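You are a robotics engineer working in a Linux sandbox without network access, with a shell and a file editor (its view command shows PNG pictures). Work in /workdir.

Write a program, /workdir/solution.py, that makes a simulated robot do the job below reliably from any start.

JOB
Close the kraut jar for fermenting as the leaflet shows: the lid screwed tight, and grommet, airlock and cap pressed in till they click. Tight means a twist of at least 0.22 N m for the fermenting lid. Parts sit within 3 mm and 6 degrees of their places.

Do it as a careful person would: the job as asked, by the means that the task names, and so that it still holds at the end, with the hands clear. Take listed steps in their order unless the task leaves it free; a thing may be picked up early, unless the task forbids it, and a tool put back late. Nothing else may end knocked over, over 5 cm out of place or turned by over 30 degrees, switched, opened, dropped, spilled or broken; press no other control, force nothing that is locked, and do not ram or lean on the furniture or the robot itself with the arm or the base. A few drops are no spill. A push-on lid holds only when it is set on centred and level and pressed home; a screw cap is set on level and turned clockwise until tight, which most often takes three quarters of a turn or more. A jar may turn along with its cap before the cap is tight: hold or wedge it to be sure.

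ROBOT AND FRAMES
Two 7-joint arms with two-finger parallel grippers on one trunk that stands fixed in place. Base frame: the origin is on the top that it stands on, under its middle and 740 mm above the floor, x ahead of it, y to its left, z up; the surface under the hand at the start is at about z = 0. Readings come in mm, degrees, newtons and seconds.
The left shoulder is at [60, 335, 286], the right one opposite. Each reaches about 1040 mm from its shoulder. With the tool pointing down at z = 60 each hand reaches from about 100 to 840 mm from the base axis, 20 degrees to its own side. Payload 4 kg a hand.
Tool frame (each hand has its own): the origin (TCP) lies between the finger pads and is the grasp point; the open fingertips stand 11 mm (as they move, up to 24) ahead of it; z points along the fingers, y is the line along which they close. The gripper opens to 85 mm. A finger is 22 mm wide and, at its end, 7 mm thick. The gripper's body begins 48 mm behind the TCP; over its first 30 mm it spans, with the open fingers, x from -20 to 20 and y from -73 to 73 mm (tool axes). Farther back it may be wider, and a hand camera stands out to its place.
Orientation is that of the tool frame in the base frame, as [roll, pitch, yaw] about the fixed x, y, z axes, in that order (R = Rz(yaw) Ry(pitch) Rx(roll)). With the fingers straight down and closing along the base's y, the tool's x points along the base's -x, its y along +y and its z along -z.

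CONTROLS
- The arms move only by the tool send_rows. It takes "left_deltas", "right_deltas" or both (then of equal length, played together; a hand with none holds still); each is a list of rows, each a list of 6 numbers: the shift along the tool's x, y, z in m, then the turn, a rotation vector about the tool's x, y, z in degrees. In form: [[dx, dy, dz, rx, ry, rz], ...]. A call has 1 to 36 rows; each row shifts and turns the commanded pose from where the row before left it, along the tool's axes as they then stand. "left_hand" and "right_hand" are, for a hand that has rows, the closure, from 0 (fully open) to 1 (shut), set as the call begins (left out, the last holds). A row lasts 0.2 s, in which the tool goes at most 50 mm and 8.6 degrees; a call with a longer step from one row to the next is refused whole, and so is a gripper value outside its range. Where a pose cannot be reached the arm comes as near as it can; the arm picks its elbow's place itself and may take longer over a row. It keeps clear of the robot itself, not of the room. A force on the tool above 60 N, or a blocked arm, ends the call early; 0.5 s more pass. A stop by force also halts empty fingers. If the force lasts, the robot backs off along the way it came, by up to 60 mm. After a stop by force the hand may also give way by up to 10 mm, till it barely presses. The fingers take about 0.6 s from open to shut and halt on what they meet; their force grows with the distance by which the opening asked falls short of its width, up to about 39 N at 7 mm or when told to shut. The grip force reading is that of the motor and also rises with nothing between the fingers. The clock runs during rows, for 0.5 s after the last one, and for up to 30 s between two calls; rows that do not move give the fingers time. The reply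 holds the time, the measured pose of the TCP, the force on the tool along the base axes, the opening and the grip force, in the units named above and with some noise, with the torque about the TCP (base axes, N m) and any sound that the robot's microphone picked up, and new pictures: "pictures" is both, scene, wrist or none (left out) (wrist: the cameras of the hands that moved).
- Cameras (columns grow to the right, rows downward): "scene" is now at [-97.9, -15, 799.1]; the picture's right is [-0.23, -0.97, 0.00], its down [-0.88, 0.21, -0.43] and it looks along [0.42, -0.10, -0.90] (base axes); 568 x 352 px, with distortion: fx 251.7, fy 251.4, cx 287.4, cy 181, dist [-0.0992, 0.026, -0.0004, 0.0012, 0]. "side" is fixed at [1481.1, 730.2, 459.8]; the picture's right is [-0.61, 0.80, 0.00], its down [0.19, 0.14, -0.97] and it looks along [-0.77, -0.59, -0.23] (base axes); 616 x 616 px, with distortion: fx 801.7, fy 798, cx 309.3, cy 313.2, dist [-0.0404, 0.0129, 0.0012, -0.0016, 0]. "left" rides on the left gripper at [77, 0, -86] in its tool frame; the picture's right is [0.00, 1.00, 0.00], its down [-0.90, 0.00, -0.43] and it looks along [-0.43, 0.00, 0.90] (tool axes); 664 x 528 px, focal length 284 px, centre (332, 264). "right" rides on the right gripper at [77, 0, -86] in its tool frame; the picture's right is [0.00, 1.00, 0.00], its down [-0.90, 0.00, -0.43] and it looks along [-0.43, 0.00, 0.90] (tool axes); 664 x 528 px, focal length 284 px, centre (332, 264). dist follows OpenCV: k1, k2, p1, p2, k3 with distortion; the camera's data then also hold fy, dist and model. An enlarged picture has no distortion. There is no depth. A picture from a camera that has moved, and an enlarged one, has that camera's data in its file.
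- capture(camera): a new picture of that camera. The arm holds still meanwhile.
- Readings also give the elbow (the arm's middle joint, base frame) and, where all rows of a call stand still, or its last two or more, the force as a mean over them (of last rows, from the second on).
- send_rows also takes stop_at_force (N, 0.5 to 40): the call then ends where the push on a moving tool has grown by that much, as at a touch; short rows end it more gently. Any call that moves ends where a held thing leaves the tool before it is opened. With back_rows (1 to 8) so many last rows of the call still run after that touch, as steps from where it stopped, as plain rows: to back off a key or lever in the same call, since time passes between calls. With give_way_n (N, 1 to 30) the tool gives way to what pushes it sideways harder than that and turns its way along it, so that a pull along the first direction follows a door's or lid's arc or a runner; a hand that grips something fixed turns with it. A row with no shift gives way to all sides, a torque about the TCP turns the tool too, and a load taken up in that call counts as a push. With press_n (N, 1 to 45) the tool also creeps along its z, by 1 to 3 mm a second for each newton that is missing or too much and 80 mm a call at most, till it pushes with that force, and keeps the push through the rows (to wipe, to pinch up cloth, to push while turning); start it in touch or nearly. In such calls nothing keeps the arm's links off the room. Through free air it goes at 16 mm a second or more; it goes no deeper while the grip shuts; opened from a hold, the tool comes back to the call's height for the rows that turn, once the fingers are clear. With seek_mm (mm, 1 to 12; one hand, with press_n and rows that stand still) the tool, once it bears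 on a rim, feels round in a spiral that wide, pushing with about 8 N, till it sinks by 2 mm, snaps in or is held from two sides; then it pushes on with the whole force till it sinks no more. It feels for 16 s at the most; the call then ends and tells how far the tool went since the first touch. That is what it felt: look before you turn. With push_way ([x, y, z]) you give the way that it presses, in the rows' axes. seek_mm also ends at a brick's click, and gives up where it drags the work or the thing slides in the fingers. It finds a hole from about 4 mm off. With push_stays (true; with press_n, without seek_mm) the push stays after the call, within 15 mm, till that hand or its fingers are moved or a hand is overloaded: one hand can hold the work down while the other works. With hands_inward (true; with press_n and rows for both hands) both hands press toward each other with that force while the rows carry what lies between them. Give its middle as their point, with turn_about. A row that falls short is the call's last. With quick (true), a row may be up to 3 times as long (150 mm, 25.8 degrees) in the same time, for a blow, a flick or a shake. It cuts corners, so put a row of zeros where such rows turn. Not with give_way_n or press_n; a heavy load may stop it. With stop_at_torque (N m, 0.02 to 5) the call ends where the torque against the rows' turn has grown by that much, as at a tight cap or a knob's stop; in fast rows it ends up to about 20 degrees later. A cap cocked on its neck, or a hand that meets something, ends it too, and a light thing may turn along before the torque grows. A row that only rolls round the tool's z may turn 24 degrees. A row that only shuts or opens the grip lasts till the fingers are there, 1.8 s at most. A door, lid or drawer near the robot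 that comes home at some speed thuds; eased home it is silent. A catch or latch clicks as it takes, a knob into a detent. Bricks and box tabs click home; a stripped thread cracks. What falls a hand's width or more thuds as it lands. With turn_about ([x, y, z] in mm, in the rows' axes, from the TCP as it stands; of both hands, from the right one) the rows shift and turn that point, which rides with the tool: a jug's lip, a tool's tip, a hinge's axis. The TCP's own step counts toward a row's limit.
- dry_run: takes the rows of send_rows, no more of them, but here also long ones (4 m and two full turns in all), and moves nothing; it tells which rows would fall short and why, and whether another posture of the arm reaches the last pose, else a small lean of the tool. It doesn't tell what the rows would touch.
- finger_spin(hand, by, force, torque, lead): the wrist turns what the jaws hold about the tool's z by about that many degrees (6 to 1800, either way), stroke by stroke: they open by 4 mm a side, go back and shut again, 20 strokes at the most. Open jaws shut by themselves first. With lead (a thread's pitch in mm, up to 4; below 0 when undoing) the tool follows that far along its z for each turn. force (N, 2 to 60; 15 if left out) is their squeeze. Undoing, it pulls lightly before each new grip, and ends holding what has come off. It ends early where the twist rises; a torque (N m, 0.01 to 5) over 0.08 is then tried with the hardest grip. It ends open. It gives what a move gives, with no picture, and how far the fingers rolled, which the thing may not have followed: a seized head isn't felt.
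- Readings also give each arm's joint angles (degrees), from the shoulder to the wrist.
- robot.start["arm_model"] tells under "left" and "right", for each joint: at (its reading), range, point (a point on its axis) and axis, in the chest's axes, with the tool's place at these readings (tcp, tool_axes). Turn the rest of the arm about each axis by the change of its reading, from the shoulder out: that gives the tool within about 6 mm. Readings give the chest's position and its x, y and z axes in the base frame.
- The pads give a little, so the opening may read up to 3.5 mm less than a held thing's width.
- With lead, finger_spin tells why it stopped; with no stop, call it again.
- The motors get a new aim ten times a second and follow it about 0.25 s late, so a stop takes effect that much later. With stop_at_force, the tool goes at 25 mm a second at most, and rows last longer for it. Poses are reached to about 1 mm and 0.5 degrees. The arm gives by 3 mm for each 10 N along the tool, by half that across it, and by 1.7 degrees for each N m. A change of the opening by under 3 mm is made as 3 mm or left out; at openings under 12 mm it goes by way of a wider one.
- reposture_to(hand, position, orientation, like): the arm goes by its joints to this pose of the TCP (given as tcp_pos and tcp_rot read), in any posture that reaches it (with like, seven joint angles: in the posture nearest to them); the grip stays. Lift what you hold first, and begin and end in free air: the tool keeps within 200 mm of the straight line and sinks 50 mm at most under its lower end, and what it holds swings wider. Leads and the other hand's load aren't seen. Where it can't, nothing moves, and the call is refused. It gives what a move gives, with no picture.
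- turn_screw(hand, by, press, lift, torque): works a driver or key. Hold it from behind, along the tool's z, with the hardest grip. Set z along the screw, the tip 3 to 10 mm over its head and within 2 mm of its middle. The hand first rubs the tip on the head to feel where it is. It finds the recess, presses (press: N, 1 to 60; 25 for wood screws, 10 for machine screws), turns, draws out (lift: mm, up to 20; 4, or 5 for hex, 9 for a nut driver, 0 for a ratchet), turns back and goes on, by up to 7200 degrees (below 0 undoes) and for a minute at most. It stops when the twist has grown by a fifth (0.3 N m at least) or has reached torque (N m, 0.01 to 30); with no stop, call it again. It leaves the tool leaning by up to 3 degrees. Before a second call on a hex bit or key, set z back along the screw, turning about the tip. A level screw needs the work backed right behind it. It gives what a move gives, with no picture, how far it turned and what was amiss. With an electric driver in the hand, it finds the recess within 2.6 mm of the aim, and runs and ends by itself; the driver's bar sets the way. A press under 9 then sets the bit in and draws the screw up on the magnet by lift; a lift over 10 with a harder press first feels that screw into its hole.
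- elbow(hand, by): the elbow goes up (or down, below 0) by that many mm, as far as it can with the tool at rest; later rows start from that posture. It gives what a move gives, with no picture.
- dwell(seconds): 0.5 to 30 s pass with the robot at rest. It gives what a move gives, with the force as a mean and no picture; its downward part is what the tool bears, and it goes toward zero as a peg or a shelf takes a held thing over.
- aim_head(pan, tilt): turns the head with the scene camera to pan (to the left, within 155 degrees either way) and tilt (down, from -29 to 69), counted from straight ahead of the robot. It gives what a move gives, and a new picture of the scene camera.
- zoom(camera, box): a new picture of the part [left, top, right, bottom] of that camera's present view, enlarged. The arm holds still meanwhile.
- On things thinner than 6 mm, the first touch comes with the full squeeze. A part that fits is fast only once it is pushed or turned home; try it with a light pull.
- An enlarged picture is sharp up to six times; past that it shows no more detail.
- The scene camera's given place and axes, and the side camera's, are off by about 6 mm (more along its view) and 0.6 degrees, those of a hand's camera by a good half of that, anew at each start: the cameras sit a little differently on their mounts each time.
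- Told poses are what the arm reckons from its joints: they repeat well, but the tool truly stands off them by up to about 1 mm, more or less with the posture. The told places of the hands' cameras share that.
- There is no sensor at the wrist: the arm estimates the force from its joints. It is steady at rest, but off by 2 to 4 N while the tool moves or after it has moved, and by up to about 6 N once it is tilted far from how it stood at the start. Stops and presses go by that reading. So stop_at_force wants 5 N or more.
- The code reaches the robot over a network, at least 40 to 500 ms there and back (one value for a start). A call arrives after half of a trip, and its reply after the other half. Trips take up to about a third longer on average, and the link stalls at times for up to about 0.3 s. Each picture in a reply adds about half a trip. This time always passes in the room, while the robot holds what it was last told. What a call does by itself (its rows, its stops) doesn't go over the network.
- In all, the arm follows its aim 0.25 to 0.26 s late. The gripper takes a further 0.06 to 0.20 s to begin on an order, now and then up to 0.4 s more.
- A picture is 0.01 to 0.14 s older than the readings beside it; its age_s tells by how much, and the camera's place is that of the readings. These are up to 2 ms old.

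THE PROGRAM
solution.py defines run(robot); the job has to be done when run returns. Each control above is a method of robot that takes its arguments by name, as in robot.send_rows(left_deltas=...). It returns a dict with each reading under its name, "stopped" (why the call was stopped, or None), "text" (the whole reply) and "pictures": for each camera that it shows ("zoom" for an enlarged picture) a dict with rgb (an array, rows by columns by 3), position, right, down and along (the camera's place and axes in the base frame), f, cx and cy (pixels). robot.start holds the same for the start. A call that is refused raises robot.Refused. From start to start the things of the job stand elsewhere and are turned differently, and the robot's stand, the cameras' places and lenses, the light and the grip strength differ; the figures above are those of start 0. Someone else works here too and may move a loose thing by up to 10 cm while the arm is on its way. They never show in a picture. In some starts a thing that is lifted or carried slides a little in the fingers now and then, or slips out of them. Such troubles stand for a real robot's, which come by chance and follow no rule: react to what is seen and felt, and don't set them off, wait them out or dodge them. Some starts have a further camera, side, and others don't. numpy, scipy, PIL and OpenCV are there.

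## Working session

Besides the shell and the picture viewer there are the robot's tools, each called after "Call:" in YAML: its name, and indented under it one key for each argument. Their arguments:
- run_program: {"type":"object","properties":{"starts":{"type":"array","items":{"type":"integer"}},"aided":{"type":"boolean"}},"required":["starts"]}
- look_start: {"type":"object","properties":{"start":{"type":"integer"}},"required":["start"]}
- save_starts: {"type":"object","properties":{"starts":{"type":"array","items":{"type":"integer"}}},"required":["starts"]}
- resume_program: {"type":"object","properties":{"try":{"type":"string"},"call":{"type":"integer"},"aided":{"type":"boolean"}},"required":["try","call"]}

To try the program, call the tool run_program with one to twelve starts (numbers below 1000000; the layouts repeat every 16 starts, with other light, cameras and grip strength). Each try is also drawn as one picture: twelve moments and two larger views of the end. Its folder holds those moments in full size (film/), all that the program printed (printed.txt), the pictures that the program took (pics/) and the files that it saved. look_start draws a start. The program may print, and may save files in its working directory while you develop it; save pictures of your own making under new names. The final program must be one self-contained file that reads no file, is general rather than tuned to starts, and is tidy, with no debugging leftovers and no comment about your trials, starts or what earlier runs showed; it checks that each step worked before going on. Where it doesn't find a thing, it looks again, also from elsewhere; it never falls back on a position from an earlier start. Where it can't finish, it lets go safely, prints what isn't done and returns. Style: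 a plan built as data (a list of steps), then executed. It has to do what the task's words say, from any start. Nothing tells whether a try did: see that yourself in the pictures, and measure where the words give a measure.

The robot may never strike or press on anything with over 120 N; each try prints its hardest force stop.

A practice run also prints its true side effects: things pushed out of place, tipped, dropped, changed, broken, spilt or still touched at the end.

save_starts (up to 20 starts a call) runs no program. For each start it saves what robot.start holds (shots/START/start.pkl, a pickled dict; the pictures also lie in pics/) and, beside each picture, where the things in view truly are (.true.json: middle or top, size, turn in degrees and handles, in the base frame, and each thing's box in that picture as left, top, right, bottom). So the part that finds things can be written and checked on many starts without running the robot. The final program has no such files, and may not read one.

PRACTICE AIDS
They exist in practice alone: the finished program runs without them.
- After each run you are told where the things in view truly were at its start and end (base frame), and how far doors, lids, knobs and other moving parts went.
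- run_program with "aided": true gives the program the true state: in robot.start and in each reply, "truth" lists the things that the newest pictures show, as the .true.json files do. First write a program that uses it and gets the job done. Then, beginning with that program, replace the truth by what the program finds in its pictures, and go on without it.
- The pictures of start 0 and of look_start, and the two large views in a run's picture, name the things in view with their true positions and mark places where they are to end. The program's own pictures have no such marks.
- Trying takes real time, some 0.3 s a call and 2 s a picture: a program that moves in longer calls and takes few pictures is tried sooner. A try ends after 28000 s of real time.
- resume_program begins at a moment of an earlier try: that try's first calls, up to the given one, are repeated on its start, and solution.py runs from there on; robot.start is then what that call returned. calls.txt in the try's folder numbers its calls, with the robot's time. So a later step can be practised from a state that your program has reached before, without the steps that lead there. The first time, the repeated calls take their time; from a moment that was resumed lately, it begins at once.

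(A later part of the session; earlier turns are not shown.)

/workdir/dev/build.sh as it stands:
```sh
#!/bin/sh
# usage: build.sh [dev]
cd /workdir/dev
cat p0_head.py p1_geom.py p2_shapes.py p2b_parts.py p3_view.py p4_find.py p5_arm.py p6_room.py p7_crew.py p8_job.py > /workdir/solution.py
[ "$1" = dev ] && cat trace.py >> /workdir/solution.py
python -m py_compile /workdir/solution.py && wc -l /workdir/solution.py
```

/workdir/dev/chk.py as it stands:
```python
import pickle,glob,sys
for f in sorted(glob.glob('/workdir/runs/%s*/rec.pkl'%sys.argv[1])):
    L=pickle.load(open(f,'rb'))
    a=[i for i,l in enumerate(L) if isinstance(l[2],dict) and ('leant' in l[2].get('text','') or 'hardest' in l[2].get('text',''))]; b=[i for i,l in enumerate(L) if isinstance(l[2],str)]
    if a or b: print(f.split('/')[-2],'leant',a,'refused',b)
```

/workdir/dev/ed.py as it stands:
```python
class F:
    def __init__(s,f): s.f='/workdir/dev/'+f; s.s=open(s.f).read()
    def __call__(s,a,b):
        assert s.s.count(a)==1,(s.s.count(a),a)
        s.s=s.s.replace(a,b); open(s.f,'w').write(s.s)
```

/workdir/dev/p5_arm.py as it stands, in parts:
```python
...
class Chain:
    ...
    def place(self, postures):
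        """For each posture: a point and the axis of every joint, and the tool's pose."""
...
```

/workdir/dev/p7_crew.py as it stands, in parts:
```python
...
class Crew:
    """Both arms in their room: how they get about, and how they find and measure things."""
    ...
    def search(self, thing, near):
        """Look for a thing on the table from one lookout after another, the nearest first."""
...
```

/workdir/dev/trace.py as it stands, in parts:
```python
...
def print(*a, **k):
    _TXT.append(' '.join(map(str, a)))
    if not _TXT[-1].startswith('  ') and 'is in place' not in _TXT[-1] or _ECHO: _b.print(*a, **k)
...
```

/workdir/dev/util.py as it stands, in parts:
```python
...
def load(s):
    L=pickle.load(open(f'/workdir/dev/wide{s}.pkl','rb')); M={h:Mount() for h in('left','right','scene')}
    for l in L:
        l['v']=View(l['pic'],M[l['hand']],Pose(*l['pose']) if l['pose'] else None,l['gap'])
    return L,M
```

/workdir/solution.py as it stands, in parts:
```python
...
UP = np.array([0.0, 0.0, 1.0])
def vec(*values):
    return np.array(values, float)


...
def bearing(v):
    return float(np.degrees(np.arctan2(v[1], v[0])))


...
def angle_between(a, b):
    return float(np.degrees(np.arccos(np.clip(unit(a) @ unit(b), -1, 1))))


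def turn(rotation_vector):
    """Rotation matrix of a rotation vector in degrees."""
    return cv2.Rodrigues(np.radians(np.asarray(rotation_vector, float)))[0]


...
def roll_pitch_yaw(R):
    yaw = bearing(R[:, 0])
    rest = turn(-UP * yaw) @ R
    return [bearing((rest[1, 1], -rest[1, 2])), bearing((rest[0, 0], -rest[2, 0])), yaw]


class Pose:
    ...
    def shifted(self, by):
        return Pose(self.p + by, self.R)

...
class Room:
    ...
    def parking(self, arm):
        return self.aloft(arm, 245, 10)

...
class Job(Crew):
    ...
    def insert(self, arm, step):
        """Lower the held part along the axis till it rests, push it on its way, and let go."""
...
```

```bash
cd /workdir; python3 dev/chk.py 058; grep -h finger_spin runs/058_*/trace.txt | cut -c1-120
```

```text
058_start148 leant [1, 2, 3, 4, 5, 7, 8, 10, 11, 13, 15, 17, 19, 20, 21, 23, 25, 27, 29, 32, 35, 38, 39, 42, 45, 48, 49, 50, 52, 53, 54, 55, 56, 57, 58, 60, 61, 63, 65, 67, 69, 71, 73, 74, 76, 77, 78, 79, 80, 81, 82, 84, 85, 87, 88, 89, 90, 91, 92, 94, 96, 97, 98, 100, 101, 102, 103, 104, 105, 107, 109, 110, 112, 113, 114, 115, 116, 117, 119, 121, 122, 124, 126, 127, 128, 129, 130, 131, 132, 133, 135, 137, 138, 139, 141, 142, 143, 144, 145, 146, 148, 149, 151, 152, 153, 154, 155, 156, 158, 160, 161, 162, 163, 164, 165, 166, 167, 168, 169, 170, 171, 172, 174, 176, 177, 179, 181, 182, 184, 185, 186, 187, 188, 189, 191, 193, 195, 197, 199, 201, 202, 204, 205, 206, 207, 208, 209, 211, 213, 214, 216, 217, 218, 219, 220, 221, 223, 225, 226, 227, 228, 229, 230, 231, 232, 234, 236, 237, 238, 240, 241, 242, 243, 244, 245, 247, 249, 250, 252, 253, 254, 255, 256, 257, 259, 261, 262, 263, 264, 265, 266, 267, 268, 269, 270, 271, 272, 274, 276, 277, 278, 280, 281, 282, 283, 284, 285, 286, 287, 288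, 289, 290, 291, 292, 293, 295, 297, 299, 301, 303, 305, 307, 309, 311, 312, 314, 315, 316, 317, 318, 319, 320, 321, 322, 324, 326, 327, 329, 330, 331, 332, 333, 334, 335, 336, 338, 340, 341, 342, 343, 344, 345, 346, 347, 348, 349, 350, 351, 352, 354, 356, 357, 358, 359, 361, 362, 363, 364, 365, 366, 368, 370, 371, 373, 374, 375, 376, 377, 378, 380, 382, 383, 384, 386, 387, 388, 389, 390, 391, 392, 394, 396, 398, 400, 402, 404, 405, 407, 408, 409, 410, 411, 412, 413, 415, 417, 418, 420, 421, 422, 423, 425, 427, 428, 430, 431, 432, 433, 435, 437, 438, 440, 441, 442, 443, 444, 445, 447, 449, 450, 451, 452, 453, 454, 455, 456, 457, 458, 459, 460, 461, 463, 465] refused []
     #174 finger_spin [388.3, -60.0, 168.2] F [-0.3, 1.2, 0.7] gap 69.2  542.0 the twist at the wrist rose to the torque
     #184 finger_spin [388.0, -60.2, 167.2] F [-1.3, 3.2, -0.2] gap 68.7  542.0 the twist at the wrist rose to the torqu
     #209 finger_spin [389.2, -60.1, 167.7] F [0.7, 1.2, 0.1] gap 67.6  532.0 the twist at the wrist rose to the torque 
     #174 finger_spin [387.7, -59.2, 167.8] F [1.2, -1.2, 0.4] gap 67.6  542.0 the twist at the wrist rose to the torque
     #169 finger_spin [388.8, -60.1, 166.7] F [-2.2, -0.4, -0.3] gap 68.7  532.0 the twist at the wrist rose to the torq
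     #190 finger_spin [404.9, -106.3, 166.7] F [0.0, 1.3, -0.7] gap 68.8  548.0 the twist at the wrist rose to the torqu
     #182 finger_spin [334.2, -35.9, 165.5] F [-0.4, 0.2, -0.4] gap 68.4  542.0 the twist at the wrist rose to the torqu
     #228 finger_spin [438.0, -59.3, 167.6] F [1.0, 0.2, -0.2] gap 68.5  532.0 the twist at the wrist rose to the torque
     #182 finger_spin [439.6, -10.1, 167.7] F [0.4, -0.7, 0.3] gap 68.2  528.0 the twist at the wrist rose to the torque
     #170 finger_spin [437.4, -10.1, 168.2] F [-1.2, 0.7, 0.3] gap 67.6  539.0 the twist at the wrist rose to the torque
     #170 finger_spin [438.3, -10.1, 167.7] F [-0.2, -0.1, -0.7] gap 67.9  532.0 the twist at the wrist rose to the torq
     #210 finger_spin [387.3, -59.8, 167.2] F [0.5, -0.7, -0.4] gap 68.9  542.0 the twist at the wrist rose to the torqu
```

```bash
cd /workdir; python3 - <<'E'
import pickle
L=pickle.load(open('runs/058_start148/rec.pkl','rb'))
print(L[0][2]['text'] if 'text' in L[0][2] else L[0][2].keys())
for i in range(1,9):
    n,k,r=L[i]
    print(i,n,{a:([round(x,1) for x in b] if isinstance(b,list) and b and not isinstance(b[0],list) else b) for a,b in k.items()})
    if isinstance(r,dict):
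        print('    ',r['t'],r.get('right_joint angles'),r.get('right_elbow'),r.get('right_tcp_pos'),r['stopped'])
print(L[1][2]['text'])
E
grep -n -A26 "def unfold" dev/p7_crew.py; cat dev/p6_room.py
```

```text
t: 0.0
left_tcp_pos: [441.3, 128.4, 345.4]
left_tcp_rot: [-180.0, -0.1, -179.9]
left_wrist_force: [0.0, 0.0, 0.0]
left_ft_torque: [0.0, 0.0, 0.0]
left_finger_gap: 85.1
left_grip_force: 0.1
left_joint angles: [7.1, 19.0, -29.8, 79.0, 9.4, 84.4, 143.5]
left_elbow: [194.0, 320.0, 685.0]
right_tcp_pos: [376.5, -263.8, 374.0]
right_tcp_rot: [180.0, 0.0, -179.9]
right_wrist_force: [0.0, 0.0, 0.0]
right_ft_torque: [0.0, 0.0, 0.0]
right_finger_gap: 85.1
right_grip_force: 0.1
right_joint angles: [-56.5, 12.0, -81.3, 91.3, 11.8, 87.0, 154.8]
right_elbow: [95.9, -404.0, 699.0]
chest position: [-0.0, -0.0, 285.7]
chest axes: [[1.0, 0.0, 0.0], [0.0, 1.0, 0.0], [0.0, 0.0, 1.0]]
head pan, tilt: [17.4, 55.5]
1 reposture_to {'hand': 'right', 'position': [422.7, -244.8, 382.6], 'orientation': [179.6, -4.5, 125.5], 'like': [-31.0, 15.3, -54.2, 81.5, 7.9, 90.0, 103.2]}
     3.0 [-42.9, 11.1, -64.1, 87.2, 7.8, 87.9, 135.3] [108.9, -388.0, 700.0] [395.8, -257.5, 380.1] stopped (right hand): the arm was blocked (upper arm on something outside); the commanded pose is now the measured one
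2 reposture_to {'hand': 'right', 'position': [435.8, -238.9, 388.2], 'orientation': [-179.7, -4.7, 110.0], 'like': [-21.9, 14.7, -42.7, 78.8, 5.2, 90.6, 90.2]}
     6.0 [-21.5, 14.6, -42.2, 78.8, 5.2, 90.7, 90.5] [152.1, -374.0, 693.9] [435.6, -238.8, 388.6] None
3 reposture_to {'hand': 'right', 'position': [472.9, -210.1, 391.6], 'orientation': [-176.6, -2.2, 64.3], 'like': [-1.0, 18.4, -21.4, 70.3, 2.6, 93.4, 45.1]}
     9.1 [-2.4, 18.4, -23.4, 70.6, 3.1, 93.1, 44.4] [190.1, -341.2, 686.0] [473.1, -209.9, 391.2] None
4 reposture_to {'hand': 'right', 'position': [501.1, -167.9, 400.1], 'orientation': [-180.0, 0.0, 20.0], 'like': [20.0, 22.0, -0.0, 61.9, -0.0, 96.1, -0.0]}
     12.1 [18.6, 22.2, -2.7, 61.7, 1.1, 96.2, -0.9] [212.0, -285.0, 674.9] [501.7, -167.5, 399.5] None
5 reposture_to {'hand': 'right', 'position': [301.0, -286.0, 400.1], 'orientation': [-180.0, 0.0, 10.0], 'like': [10.0, -9.5, -0.0, 97.9, -0.0, 91.6, -0.0]}
     14.5 [10.7, -9.6, 0.7, 97.9, 0.0, 91.6, 0.2] [-8.0, -347.8, 700.9] [300.1, -285.9, 400.3] None
6 capture {'camera': 'right'}
77:    def unfold(self, arm):
78-        """Swing the elbow to the inside, clear of what is beside the robot, with the hand kept low on the way."""
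79-        goal = self.room.aloft(arm, 470, 20)
80-        highest = max(tool.p[2] for tool in arm.chain.place([arm.posture, goal])[2])
81-        for posture in np.linspace(arm.posture, goal, 2 + int(np.abs(goal - arm.posture)[:6].max() / 30))[1:]:
82-            while arm.chain.place([posture])[2][0].p[2] > highest + 1:
83-                posture += vec(0, 0, 0, 1, 0, -1, 0) * np.sign(posture)
84-            arm.swing(posture)
85-
86-    def get_ready(self):
87-        for _ in range(3):
88-            try:
89-                return self.survey()
90-            except (Setback, self.refusal) as setback:
91-                print(setback)
92-        raise Stuck("the arms do not get round the table")
93-
94-    def survey(self):
95-        """Find the jar, the leaflet and the parts, and learn how each hand's camera sits."""
96-        room = self.room
97-        for arm in sorted(self.arms, key=lambda arm: arm is not self.active):
98-            self.unfold(arm)
99-            room.marks.append(arm.pose.p[:2])
100-            arm.swing(room.parking(arm))
101-            arm.look()
102-        overviews, wide, close = [], [], {arm: [] for arm in self.arms}
103-        for pan in (0, -40, 40):


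# ----------------------------------------------------------------------------- room to move

class Solid:
    """A box, or with one number for its plan a cylinder, between two heights of a frame."""

    def __init__(self, frame, plan, low, high):
        self.frame = frame @ Pose(UP * (low + high) / 2)
        self.half = np.r_[plan, (high - low) / 2]
        self.extent = np.abs(self.frame.R) @ self.half[[0, -2, -1]]

    @classmethod
    def rod(cls, a, b, radius):
        return cls(Pose(a, turn_onto(UP, b - a)), radius, -0.7 * radius, np.linalg.norm(b - a) + 0.7 * radius)

    def distance(self, points):
        local = np.abs(self.frame.local(points))
        if len(self.half) == 2:
            local = np.c_[np.hypot(local[:, 0], local[:, 1]), local[:, 2]]
        over = local - self.half
        return np.linalg.norm(np.maximum(over, 0), axis=1) + np.minimum(over.max(1), 0)


def clearance(solids, points, radii=0.0, enough=40.0):
    """The least distance between solids and balls, counted up to what is enough."""
    low, high = points.min(0) - np.max(radii) - enough, points.max(0) + np.max(radii) + enough
    near = [s for s in solids if (s.frame.p + s.extent > low).all() and (s.frame.p - s.extent < high).all()]
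    return min([enough] + [(solid.distance(points) - radii).min() for solid in near])


def solids_of(thing, pose):
    shape = thing.shape
    if thing is JAR:
        rails = [Solid(pose, plan, 0, 29) for plan in ((65, 40), (40, 65))]
        return rails + [Solid(pose, (48, 48), 0, 108), Solid(pose, 42, 0, 135)]
    if thing is LEAFLET:
        sheet = pose @ Pose(R=turn_onto(UP, vec(0, shape.depth, shape.height)))
        behind = pose @ Pose((0, 300, 0))
        return [Solid(sheet @ Pose((0, 50, 0)), (shape.radius + 12, 62), 0, np.hypot(shape.depth, shape.height) + 12),
                Solid(behind, (shape.radius + 60, 105), 0, 1500)]
    if isinstance(shape, Prism):
        return [Solid(pose, shape.offsets[:2], 0, shape.height)]
    return [Solid(pose, r, z, z_next + 1) for (r, z), (r_next, z_next) in zip(shape.profile, shape.profile[1:])
            if r == r_next > 0 and z_next > z]


HEAD_POLE = [Solid(Pose(), 53, 0, 60), Solid(Pose((-30, 0, 0)), (100, 29), 0, 105),
             Solid.rod(vec(0, 0, 100), vec(-90, 0, 780), 30), Solid(Pose((-110, 0, 0)), 100, 700, 900)]
CAMERA_BOXES = np.array([[(40, -15, -120), (99, 15, -83)], [(-45, -46, -165), (81, 46, -135)],
                         [(-56, -25, -122), (40, 25, -81)]])


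def hand_cloud(gap, part=None, held=None):
    """Points (x, y, z, radius) that stand for a gripper and what it holds, in the tool frame."""
    pieces = []
    for low, high in np.concatenate([finger_boxes(gap), CAMERA_BOXES]):
        slim = low[2] > -35 and high[2] > 0
        counts = np.ceil((high - low) / (9 if slim else 21)).astype(int) + 1
        grid = np.stack(np.meshgrid(*map(np.linspace, low, high, counts)), -1).reshape(-1, 3)
        pieces.append(np.c_[grid, np.full(len(grid), 0 if slim else 4)])
    if part is not None:
        rims = held.carry(np.vstack([ring(r, z, 16)[0] for r, z in part.shape.profile]))
        pieces.append(np.c_[rims, np.zeros(len(rims))])
    return np.vstack(pieces)


@dataclass
class Reach:
    """A checked way for an arm to a tool pose: straight in from the hover pose."""

    arm: Arm
    tool: Pose
    hover: Pose
    posture: np.ndarray
    cost: float
    opening: float = 85.0

    def sight(self, target, solids):
        """By how much the camera's line of sight to a target clears the solids, from the hover pose."""
        return clearance(solids, np.linspace(self.hover.carry((77, 0, -86)), target, 30))


class Room:
    """Where everything is, and the ways for the arms through it."""

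    def __init__(self, arms):
        self.arms, self.where, self.stack = arms, {}, [JAR]
        self.marks = [arm.chain.shoulder[:2] for arm in arms]
        # Walls may stand close outside the shoulders, and shelves hang above the elbows.
        self.bounds = [Solid(Pose((0, y + out * np.sign(y), 0)), (length, 200), low, 1500)
                       for _, y in self.marks for out, length, low in ((305, 420, 0), (125, 2000, 800))]

    @staticmethod
    def aloft(arm, distance, inward):
        """The posture with the elbow up and the hand high, this far from the shoulder and turned toward the middle."""
        shoulder = arm.chain.shoulder
        yaw = -inward * np.sign(shoulder[1])
        return arm.chain.solve(Pose(shoulder * [1, 1, 0] + heading(yaw) * distance + UP * 400, hand_axes(yaw)))

    def parking(self, arm):
        return self.aloft(arm, 245, 10)

    def note(self, thing, pose):
        self.where[thing] = pose
        corners = pose.carry(thing.shape.faces[0]) if thing is LEAFLET else [pose.p]
        self.marks += [corner[:2] for corner in corners]

    def beyond_known(self, points):
        """How far points lie outside the part of the table that things were seen on, where walls may stand."""
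        hull = cv2.convexHull(np.array(self.marks + [(0, 0)], np.float32))[:, 0].astype(float)
        normals = (np.roll(hull, -1, 0) - hull)[:, ::-1] * [1, -1]
        normals /= np.linalg.norm(normals, axis=1, keepdims=True)
        return (points[:, :2] @ normals.T - (normals * hull).sum(1)).max(1)

    def solids(self, arm, skip=()):
        """All that the arm has to keep off while the other arm is parked."""
        solids = HEAD_POLE + self.bounds
        solids += [solid for thing, pose in self.where.items() if thing not in skip for solid in solids_of(thing, pose)]
        for other in self.arms:
            solids.append(Solid(Pose(other.chain.shoulder * [1, 1, 0]), 52, 0, other.chain.shoulder[2]))
            if other is not arm:
                (points,), _, (tool,) = other.chain.place([self.parking(other)])
                joints = [*points[1::2], tool.p - 100 * tool.z]
                solids += [Solid.rod(a, b, 70) for a, b in zip(joints, joints[1:])]
                solids += [Solid(tool @ Pose((22, 0, 0)), (82, 50), -170, -75), Solid(tool, (40, 80), -110, 30)]
        return solids

    def leeway(self, arm, postures, cloud, solids, tools=None):
        """Over some postures: the least distance to a solid, the least height, the most beyond the known table."""
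        joints, _, reckoned = arm.chain.place(postures)
        tools = tools or reckoned
        shoulder, elbow, wrist = joints[:, 1], joints[:, 3], joints[:, 5]
        flange = np.array([tool.p - 145 * tool.z for tool in tools])
        links = np.vstack([a + share * (b - a) for a, b, start in ((shoulder, elbow, 0.45), (elbow, wrist, 0), (wrist, flange, 0))
                           for share in np.linspace(start, 1, 6)])
        hand = np.vstack([tool.carry(cloud[:, :3]) for tool in tools])
        bodies = (links, np.repeat([58, 54, 46], 6 * len(tools))), (hand, np.tile(cloud[:, 3], len(tools)))
        return (min(clearance(solids, points, radii) for points, radii in bodies),
                min((points[:, 2] - radii).min() for points, radii in bodies),
                max((self.beyond_known(points) + radii).max() for points, radii in bodies))

    def reach(self, arm, tool, hover, cloud, solids, least=3.0):
        """The way from a hover pose to a tool pose with its cost, or None where it is out of reach or blocked."""
        tools = [hover.nudged(hover.step_to(tool) * share) for share in (0, 0.4, 0.7, 1)]
        hand, radii = np.vstack([pose.carry(cloud[:, :3]) for pose in tools]), np.tile(cloud[:, 3], len(tools))
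        hand_clear, best = clearance(solids, hand, radii), None
        if hand_clear < least or (hand[:, 2] - radii).min() < -0.5:
            return None
        for swivel in (0, 20, -20, 40, -40):
            if best is not None and best.cost < 0.25 * abs(swivel) + 10 + max(0, 30 - hand_clear):
                break
            postures = [arm.chain.solve(hover, swivel)]
            for pose in tools[1:]:
                postures.append(None if postures[-1] is None else arm.chain.solve(pose, swivel, postures[-1]))
            if postures[-1] is None or np.abs(np.diff(postures, axis=0)).max() > 30:
                continue
            clear, height, beyond = self.leeway(arm, postures, cloud[::9], solids, tools)
            margin, bent = min(map(arm.chain.margin, postures)), min(abs(q[3]) for q in postures)
            if clear >= least and height > -0.5 and beyond < 260 and bent > 14:
                cost = (max(0, 30 - min(clear, hand_clear)) + 0.6 * max(0, 25 - margin) + 0.5 * max(0, 45 - bent)
                        + 0.25 * abs(swivel) + 0.15 * max(0, beyond - 60) + 0.02 * abs(postures[0][6]))
                if best is None or cost < best.cost:
                    best = Reach(arm, tool, hover, postures[0], cost)
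        return best

    def stopovers(self, arm, ends):
        """Postures that a route may pass: its ends raised and drawn in, and high ones with the fingers down."""
        chain, found = arm.chain, []
        for posture, tool in zip(ends, chain.place(ends)[2]):
            inward = unit((chain.shoulder - tool.p) * [1, 1, 0])
            for rise, back in ((60, 0), (150, 0), (260, 0), (60, 80), (150, 150), (100, -100)):
                found.append(chain.solve(tool.shifted(UP * rise + inward * back), chain.swivel(posture), posture))
            for distance, turned in product((320, 500), (-bearing(-inward) * np.sign(chain.shoulder[1]), 25)):
                found.append(np.r_[self.aloft(arm, distance, turned)[:6], posture[6]])
        return [posture for posture in found if posture is not None]

    def route(self, arm, start, goal, cloud, skip=(), barred=(), margin=30.0):
        """Postures that lead to the goal by straight lines in the joints, clear of everything; None if there are none."""
        solids = self.solids(arm, skip)
        ends = [start, goal, self.parking(arm)]
        nodes = ends + self.stopovers(arm, ends)
        at_ends = np.array([self.leeway(arm, [end], cloud, solids) for end in ends])

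        def free(a, b):
            if any(np.abs(nodes[a] - one).max() < 3 and np.abs(nodes[b] - other).max() < 3 for one, other in barred):
                return False
            touched = at_ends[[end for end in range(3) if end in (a, b)]]
            count = int((np.abs(nodes[b] - nodes[a]) / (4, 4, 4, 4, 6, 6, 12)).max()) + 2
            clear, height, beyond = self.leeway(arm, np.linspace(nodes[a], nodes[b], count), cloud, solids)
            return (clear >= min([margin, *touched[:, 0] - 3]) and height >= min([margin + 20, *touched[:, 1] - 3])
                    and beyond <= max(130, *at_ends[:, 2]) + 55 - margin)

        queue, done = [(0.0, [0])], set()
        while queue:
            _, way = heapq.heappop(queue)
            if way[-1] in done or (len(way) > 1 and not free(*way[-2:])):
                continue
            if way[-1] == 1:
                return [nodes[index] for index in way[1:]]
            done.add(way[-1])
            for onward in set(range(len(nodes))) - done:
                longer = way + [onward]
                hops = np.abs(np.diff([nodes[index] for index in longer + [1]], axis=0))
                heapq.heappush(queue, (hops.max(1).sum() + 0.2 * hops.sum() + 25 * len(longer), longer))
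        return None


# ----------------------------------------------------------------------------- ways to take and to put a part

YAWS = range(0, 360, 15)
HOVER = 85.0


def grasps(part, pose, lean, roll, shift, opening):
    """Tool poses that take a part where it rests. The wrist leans and shifts along the fingers' width;
    round a lying part it rolls."""
    grip = part.grip
    point = pose.carry(UP * grip.level)
    depth = grip.bite if stands(pose) else point[2] - (3.5 if lies(pose) else 1.5)
    full = max(grip.bite, 7) if lies(pose) else grip.bite
    for yaw in bearing(pose.z) + vec(0, 180) if lies(pose) else YAWS:
        R = turn(pose.z * roll) @ hand_axes(yaw, lean)
        sine, cosine, below = abs(R[2, 0]) + 1e-6, -R[2, 2], depth - (opening / 2 + 7) * abs(R[2, 1])
        aside = -np.sign(R[2, 0]) * np.clip(11 - (below - full * cosine) / sine, 0, 11 * sine)
        bite = min(full, (below - (11 - abs(aside)) * sine) / cosine)
        for beside in {grip.beside, -grip.beside} if bite > 0.5 and abs(aside + shift) < 9.5 else ():
            yield Pose(point - R @ vec(aside + shift, beside, tip_reach(grip.width) - bite), R)


def ways_to_take(room, part, pose, leans, slack=18.0):
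    """All checked reaches for a part at a pose, the best first; slack is the play between it and the open fingers."""
    opening, found = part.grip.width + slack, []
    cloud, skip = hand_cloud(opening), [part] + (room.stack if pose.p[2] > 60 else [])
    rolls = (0, 22, -22) if slack < 10 and lies(pose) else (0,)
    shifts = (0, 6, -6) if slack < 10 and part.shape.radius < 22 else (0,)
    for arm in room.arms:
        solids = room.solids(arm, skip)
        for lean, roll, shift in product(leans, rolls, shifts):
            for tool in grasps(part, pose, lean, roll, shift, opening):
                reach = room.reach(arm, tool, tool.shifted(-HOVER * tool.z), cloud, solids)
                if reach is not None:
                    reach.cost += max(0, 25 - reach.sight(pose.carry(part.shape.middle), solids))
                    reach.cost += 0.015 * np.abs(reach.posture - arm.posture).sum()
                    reach.cost += (0.9 if stands(pose) else 0.15) * abs(lean) + 0.5 * abs(roll) + 1.5 * abs(shift)
                    reach.opening = opening
                    found.append(reach)
    return sorted(found, key=lambda reach: reach.cost)


def can_be_righted(room, part, pose):
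    return any(reach.tool.z @ pose.z < 0 and reach.cost < 45 for reach in ways_to_take(room, part, pose, (45, -45)))


def way_to_put(room, arm, start, part, held, goal, rise):
    """The best reach with a clear route that brings a held part down to a goal, which may turn about the upright.
    A part that is laid on its side has to lie so that it can be stood up next."""
    from_above = (goal @ held.inverse()).z[2] < -0.85
    solids = room.solids(arm, [part] + (room.stack if from_above and goal.p[2] > 60 else []))
    cloud, found = hand_cloud(part.grip.width + 10), []
    for yaw in YAWS:
        placed = goal.nudged(np.r_[0, 0, 0, UP * yaw], part.shape.middle)
        tool = placed @ held.inverse()
        reach = room.reach(arm, tool, tool.shifted(UP * rise), cloud, solids)
        if reach is not None and (part is CUP or not lies(goal) or can_be_righted(room, part, placed)):
            reach.cost += 0.02 * np.abs(reach.posture - start).sum()
            found.append(reach)
    laden = hand_cloud(part.grip.width, part, held)
    return next((reach for reach in sorted(found, key=lambda reach: reach.cost)[:5]
                 if room.route(arm, start, reach.posture, laden, [part])
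                 and room.route(arm, reach.posture, room.parking(arm), cloud, [part])), None)


def free_places(room, arm, part):
    """Open places on the table that are easy to reach, the best first."""
    places = np.mgrid[150:700:25, -300:301:25, 15:16].reshape(3, -1).T.astype(float)
    solids = room.solids(arm, [part])
    space = np.min([solid.distance(places) for solid in solids], 0) - part.shape.radius
    costs = (np.maximum(0, 90 - space) + np.maximum(0, 180 - np.linalg.norm(places - room.where[JAR].p, axis=1))
             + sum(0.3 * np.maximum(0, np.abs(np.linalg.norm((places - a.chain.shoulder)[:, :2], axis=1) - 450) - 80)
                   * (1 if a is arm else 0.3) for a in room.arms))
    usable = (space > 25) & (room.beyond_known(places) < -10)
    return places[usable][np.argsort(costs[usable])] * [1, 1, 0]Traceback (most recent call last):
  File "<stdin>", line 8, in <module>
KeyError: 't'
```

View /workdir/runs/058_start148/film.png

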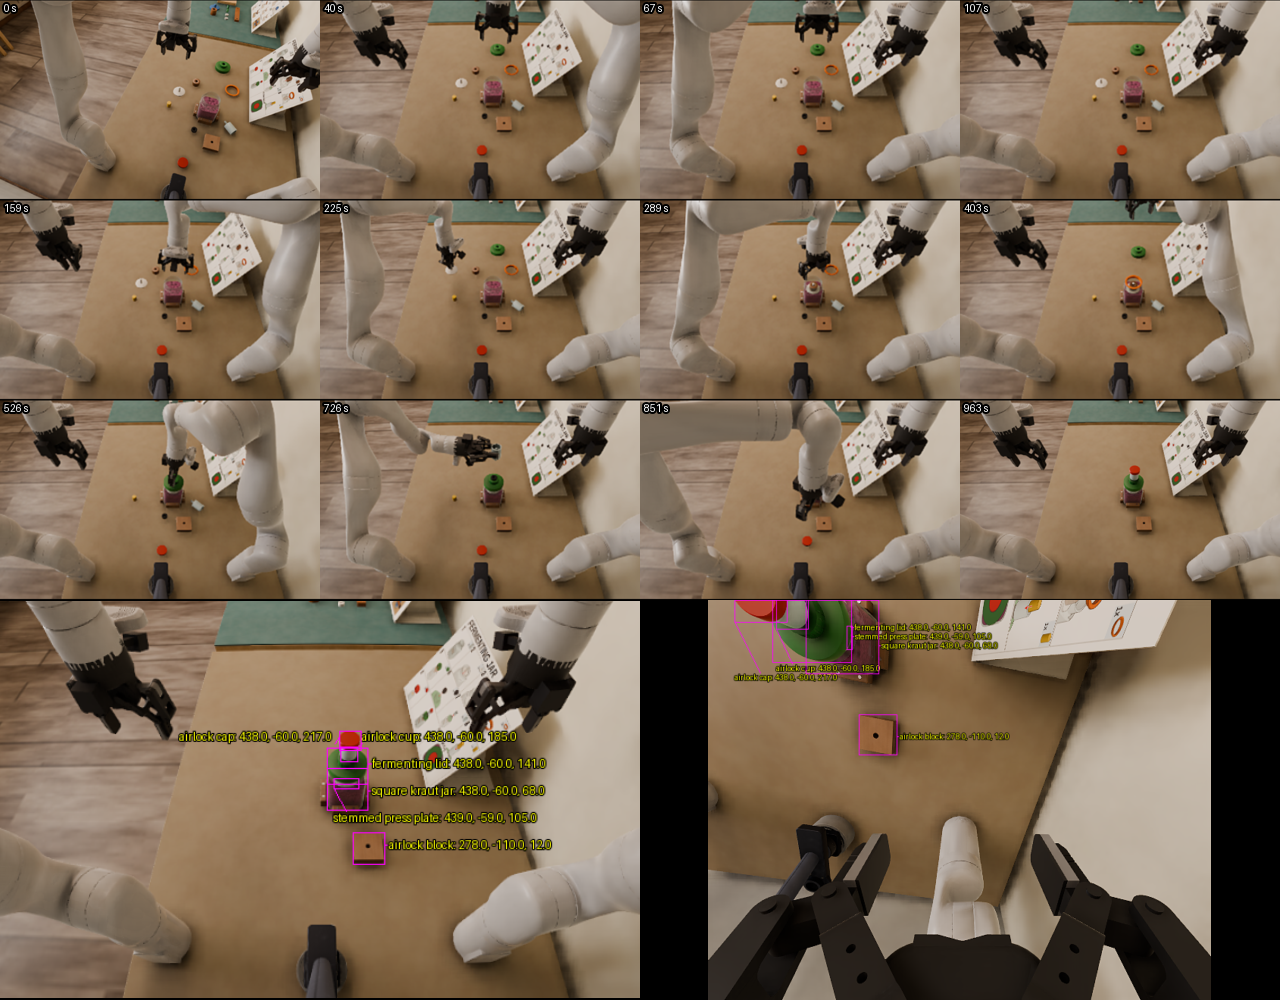

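```bash
cd /workdir; python3 - <<'E'
import pickle,glob,re
seen={}
for f in glob.glob('runs/*/rec.pkl'):
    n=int(re.search(r'start(\d+)',f).group(1))
    r=pickle.load(open(f,'rb'))[0][2]
    if r.get('t',1)==0: seen[n]=r
for f in glob.glob('shots/*/start.pkl'):
    seen[int(f.split('/')[1])]=pickle.load(open(f,'rb'))
pickle.dump({n:{k:v for k,v in r.items() if k!='pictures'} for n,r in seen.items()},open('/tmp/starts.pkl','wb'))
print(len(seen))
for h in('right','left'):
    rows=sorted(seen.items(),key=lambda x:x[1][h+'_joint angles'][0])
    for n,r in rows[:22 if h=='right' else 6]+rows[-3:]:
        print(h,n,n%16,r[h+'_joint angles'],r[h+'_elbow'],r[h+'_tcp_pos'])
    print('min q2',min(r[h+'_joint angles'][1] for r in seen.values()))
E
ls runs/058_start148/pics | head -12
```

```text
93
right 500068 4 [-127.7, -44.9, -74.1, 92.7, -43.7, 99.2, -129.5] [236.1, -84.9, 580.1] [437.1, -322.7, 315.9]
right 500004 4 [-109.1, -38.9, -62.7, 92.2, -35.3, 104.9, -137.6] [140.1, -74.1, 610.0] [368.9, -274.6, 377.9]
right 116 4 [-109.0, -42.1, -66.1, 100.1, -38.3, 97.9, -136.3] [144.0, -55.9, 594.1] [374.2, -267.6, 323.8]
right 500020 4 [-108.6, -39.6, -64.2, 96.6, -35.8, 100.9, -137.0] [138.1, -68.0, 606.0] [368.7, -275.0, 352.1]
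right 148 4 [-56.5, 12.0, -81.3, 91.3, 11.8, 87.0, 154.8] [95.9, -404.0, 699.0] [376.5, -263.8, 374.0]
right 500002 2 [-49.0, 34.8, -87.4, 90.9, 34.8, 87.7, 140.7] [205.1, -515.0, 634.9] [445.4, -311.5, 316.9]
right 98 2 [-38.0, 31.0, -76.6, 82.8, 30.1, 89.4, 143.2] [220.0, -467.9, 650.2] [468.7, -275.6, 340.1]
right 144 0 [-37.0, 21.8, -72.8, 100.1, 21.6, 74.2, 139.3] [173.9, -429.0, 679.2] [400.2, -226.2, 286.4]
right 14 14 [-36.1, 19.6, -74.7, 87.0, 18.9, 87.6, 141.5] [163.0, -418.0, 683.9] [405.7, -217.1, 364.3]
right 132 4 [-35.7, 27.2, -67.2, 85.9, 25.1, 83.5, 147.9] [207.0, -447.2, 663.0] [468.3, -275.7, 320.2]
right 97 1 [-34.2, 27.5, -66.4, 85.6, 25.3, 83.2, 147.3] [210.8, -444.0, 661.9] [471.8, -270.1, 318.2]
right 500018 2 [-34.2, 30.7, -70.7, 85.5, 29.0, 84.2, 143.2] [228.0, -456.1, 651.1] [474.9, -263.2, 312.3]
right 500052 4 [-33.5, 6.7, -52.6, 90.7, 5.3, 85.2, 160.5] [91.8, -361.1, 704.0] [385.6, -250.0, 369.0]
right 500084 4 [-30.7, 32.8, -57.3, 81.6, 27.5, 80.4, 153.1] [248.1, -451.0, 643.0] [522.2, -305.6, 283.5]
right 143 15 [-29.4, 22.2, -71.4, 87.8, 21.0, 85.0, 137.6] [189.1, -414.0, 678.0] [416.0, -196.7, 343.7]
right 96 0 [-29.4, 29.4, -66.7, 81.1, 27.0, 86.6, 144.2] [230.8, -437.0, 655.1] [482.6, -248.5, 330.3]
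right 500036 4 [-29.2, 26.4, -60.2, 84.3, 22.9, 82.4, 148.6] [215.1, -426.2, 665.0] [478.4, -258.2, 316.8]
right 128 0 [-28.0, 33.8, -68.2, 85.2, 31.4, 82.1, 138.9] [258.0, -446.1, 638.9] [489.5, -236.5, 289.8]
right 0 0 [-26.9, 31.9, -67.7, 80.0, 29.3, 87.0, 140.9] [249.1, -436.0, 646.1] [490.6, -234.5, 324.2]
right 120 8 [-26.8, 28.8, -62.0, 82.4, 25.4, 83.7, 145.0] [232.9, -426.9, 656.9] [486.6, -242.9, 316.2]
right 104 8 [-26.6, 32.1, -67.7, 79.8, 29.5, 87.1, 140.8] [251.8, -436.2, 645.0] [491.4, -233.0, 323.4]
right 136 8 [-25.3, 18.3, -61.6, 89.3, 16.2, 81.9, 142.7] [171.0, -392.0, 687.0] [415.7, -197.7, 335.8]
right 99 3 [17.5, 9.3, -22.7, 82.8, 3.6, 88.6, 139.9] [124.1, -316.0, 702.0] [360.3, -108.1, 384.8]
right 4 4 [35.7, 29.9, 62.8, 87.0, -26.8, 79.5, -151.1] [239.0, -212.1, 648.0] [512.7, -356.1, 278.6]
right 130 2 [123.8, -24.2, 83.3, 96.7, 24.1, 86.6, 137.5] [162.0, -463.1, 672.1] [388.7, -245.2, 346.6]
min q2 -44.9
left 143 15 [-40.7, 28.4, -87.5, 94.2, 28.5, 85.1, 130.9] [200.1, 466.1, 659.0] [400.9, 224.7, 325.8]
left 8 8 [-34.6, 19.2, -69.8, 95.1, 18.5, 78.6, 142.1] [164.2, 412.9, 684.9] [404.7, 219.5, 316.0]
left 500021 5 [-31.4, 26.9, -80.6, 86.0, 26.5, 89.4, 131.6] [212.2, 435.0, 663.9] [416.2, 196.0, 354.0]
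left 9 9 [-30.3, 33.4, -73.1, 80.8, 31.8, 88.6, 139.4] [250.9, 453.0, 640.2] [485.6, 243.7, 326.7]
left 121 9 [-30.2, 22.9, -70.0, 94.8, 22.0, 77.9, 136.8] [192.0, 417.9, 676.1] [412.7, 202.7, 302.4]
left 97 1 [-29.5, 22.7, -74.8, 81.4, 21.9, 92.0, 136.7] [192.1, 416.0, 676.0] [416.5, 195.9, 380.9]
left 500004 4 [27.7, 12.4, -15.0, 80.7, 3.1, 87.2, 137.5] [141.0, 294.3, 696.8] [368.4, 76.1, 373.0]
left 98 2 [36.9, 12.5, -3.7, 82.1, 0.8, 85.5, 139.4] [135.9, 279.9, 696.9] [369.4, 71.1, 362.4]
left 146 2 [36.9, 12.2, -3.5, 81.0, 0.7, 86.8, 139.6] [134.1, 281.1, 696.9] [369.1, 72.6, 370.0]
min q2 -0.7
000_left.json
000_left.png
000_right.json
000_right.png
000_scene.json
000_scene.png
000_side.json
000_side.png
008_right.json
008_right.png
012_left.json
012_left.png
```

```bash
cd /workdir/dev; python3 - <<'E'
from ed import F
r=F('p5_arm.py')
r('''        second = bearing((wrist[2], out)) - np.degrees(np.arccos(cosine))
        R = turn(UP * first) @ turn((0, second, 0))
        fore = R.T @ wrist - UP * self.upper
''','''        return self.complete(first, bearing((wrist[2], out)) - np.degrees(np.arccos(cosine)), tool, like)

    def complete(self, first, second, tool, like):
        """The angles for a tool pose with the upper arm's bearing and lean given, or None beyond the joints' ranges."""
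        R = turn(UP * first) @ turn((0, second, 0))
        fore = R.T @ (tool.p - tool.z * self.hand - self.shoulder) - UP * self.upper
''')
r=F('p7_crew.py')
r('''    def unfold(self, arm):
        """Swing the elbow to the inside, clear of what is beside the robot, with the hand kept low on the way."""
        goal''','''    @staticmethod
    def tuck_in(arm):
        """Take an elbow that stands out straight inward, away from what is beside the robot. The hand rides along."""
        chain, tool = arm.chain, arm.pose
        first, second = arm.posture[:2] * chain.signs[:2]
        upper, side = chain.upper * turn(UP * first) @ turn((0, second, 0)) @ UP, np.copysign(1, second)
        outward = upper[1] * np.sign(chain.shoulder[1])
        for x, y in np.linspace(upper[:2], (max(upper[0], 30), 0), 4)[1:] if outward > 10 else ():
            moved = vec(x, y, np.sqrt(chain.upper ** 2 - x ** 2 - y ** 2))
            posture = chain.complete(bearing(side * moved), side * angle_between(moved, UP),
                                     tool.shifted(moved - upper), arm.posture)
            if posture is not None:
                arm.swing(posture)

    def unfold(self, arm):
        """Swing the arm out of its first posture, with the elbow inside and the hand kept low on the way."""
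        self.tuck_in(arm)
        goal''')
E
./build.sh; cat > /tmp/tuck.py <<'E'
import sys,pickle,numpy as np
sys.path.insert(0,'/workdir')
import solution as S
np.set_printoptions(precision=0,suppress=True,linewidth=200)
ST=pickle.load(open('/tmp/starts.pkl','rb'))
class Rb:
    class Refused(Exception): pass
    def __init__(s,st): s.start=st
rows=[]
for n,st in ST.items():
    crew=S.Crew(Rb(st))
    for arm in crew.arms:
        path=[arm.posture]
        def swing(q,tool=None,arm=arm):
            path.append(np.array(q)); t=arm.chain.place([q])[2][0]
            arm.link.readings.update({arm.side+'_joint angles':list(q),arm.side+'_tcp_pos':list(t.p),arm.side+'_tcp_rot':S.roll_pitch_yaw(t.R)})
        arm.swing=swing
        crew.unfold(arm)
        Q=np.vstack([np.linspace(a,b,12) for a,b in zip(path,path[1:])])
        J,_,T=arm.chain.place(Q); el=J[:,3]; tp=np.array([t.p for t in T])
        out=(el[:,1]-arm.chain.shoulder[1])*np.sign(arm.chain.shoulder[1])
        m=out>15
        drift=np.abs(el[m,0]-el[0,0]).max() if m.any() else 0
        rows.append((drift,n,arm.side,out[0],out.max(),tp[0,2],tp[:,2].min(),tp[:,2].max(),(tp[:,1]*np.sign(arm.chain.shoulder[1])).min(),np.abs(np.diff(path,axis=0))[:,:6].max(),len(path)))
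        if n in(148,130,0) and arm.side=='right':
            for q in path: j,_,t=arm.chain.place([q]); print(n,q,j[0,3],t[0].p)
rows.sort(reverse=True)
print('drift n side out0 outmax z0 zmin zmax ymin hop n')
for r in rows[:10]: print(*['%.0f'%x if isinstance(x,float) else x for x in r])
print('worst sink',max(r[5]-r[6] for r in rows),'zmax',max(r[7] for r in rows),'ymin',min(r[8] for r in rows),'hop',max(r[9] for r in rows), 'out growth',max(r[4]-max(r[3],0) for r in rows))
E
python3 /tmp/tuck.py
```

```text
1926 /workdir/solution.py
148 [-56.  12. -81.  91.  12.  87. 155.] [  96. -404.  699.] [ 377. -264.  374.]
148 [-45.   9. -72.  90.   9.  87. 153.] [  97. -381.  702.] [ 373. -231.  379.]
148 [-27.   7. -54.  88.   6.  87. 153.] [ 100. -359.  704.] [ 376. -209.  381.]
148 [  0.   7. -27.  87.   3.  87. 153.] [ 105. -336.  704.] [ 381. -186.  381.]
148 [20. 22. -0. 62. -0. 96. -0.] [ 210. -281.  676.] [ 501. -168.  400.]
0 [-27.  32. -68.  80.  29.  87. 141.] [ 250. -437.  646.] [ 491. -234.  324.]
0 [-19.  30. -62.  77.  26.  88. 140.] [ 251. -404.  654.] [ 487. -196.  337.]
0 [-10.  29. -53.  74.  22.  88. 140.] [ 252. -371.  658.] [ 489. -163.  341.]
0 [  0.  28. -43.  71.  19.  88. 140.] [ 254. -337.  659.] [ 491. -129.  342.]
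0 [ 10.  25. -22.  66.   9.  92.  70.] [ 234. -305.  668.] [ 496. -151.  361.]
0 [20. 22. -0. 62.  0. 96. -0.] [ 210. -281.  676.] [ 501. -168.  400.]
130 [124. -24.  83.  97.  24.  87. 138.] [ 162. -462.  672.] [ 389. -245.  347.]
130 [135. -19.  91.  92.  19.  88. 136.] [ 160. -413.  686.] [ 380. -188.  366.]
130 [154. -15. 109.  88.  14.  88. 136.] [ 157. -363.  694.] [ 377. -138.  373.]
130 [127.  -7.  87.  90.  11.  81. 109.] [  98. -361.  704.] [ 385. -142.  399.]
130 [100.  -0.  65.  91.   8.  77.  81.] [  68. -323.  706.] [ 399. -139.  400.]
130 [73.  7. 44. 85.  6. 80. 54.] [  83. -277.  703.] [ 426. -136.  400.]
130 [47. 15. 22. 74.  3. 87. 27.] [ 139. -255.  692.] [ 462. -141.  399.]
130 [20. 22. -0. 62. -0. 96. -0.] [ 210. -281.  676.] [ 501. -168.  400.]
drift n side out0 outmax z0 zmin zmax ymin hop n
145 500068 right -245 17 316 316 407 168 30 6
83 130 right 132 132 347 347 404 136 27 8
45 500004 right -257 16 378 378 404 168 26 6
36 500020 right -261 15 352 352 405 168 26 6
9 500002 right 185 185 317 317 400 125 22 6
8 148 right 74 74 374 374 400 168 27 5
7 143 left 136 136 325 325 400 89 26 6
7 98 right 138 138 340 340 400 137 21 6
7 144 right 99 99 286 286 400 127 20 6
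6 132 right 117 117 320 320 400 158 17 6
worst sink 0.42592350247309696 zmax 407.353956487311 ymin 70.96657977875363 hop 29.938320939811774 out growth 16.611138923422686
```

```bash
cd /workdir/dev; ./build.sh; cat >> ../solution.py <<'E'


def run(robot):
    crew = Crew(robot)
    for arm in crew.arms:
        try:
            crew.unfold(arm)
            arm.swing(crew.room.parking(arm))
        except Setback as s:
            print(s)
    print([l for l in crew.link.readings['text'].split('\n') if 'lean' in l or 'stop' in l], crew.link.readings['t'], [a.posture.round() for a in crew.arms])
E
```

```text
1926 /workdir/solution.py
```

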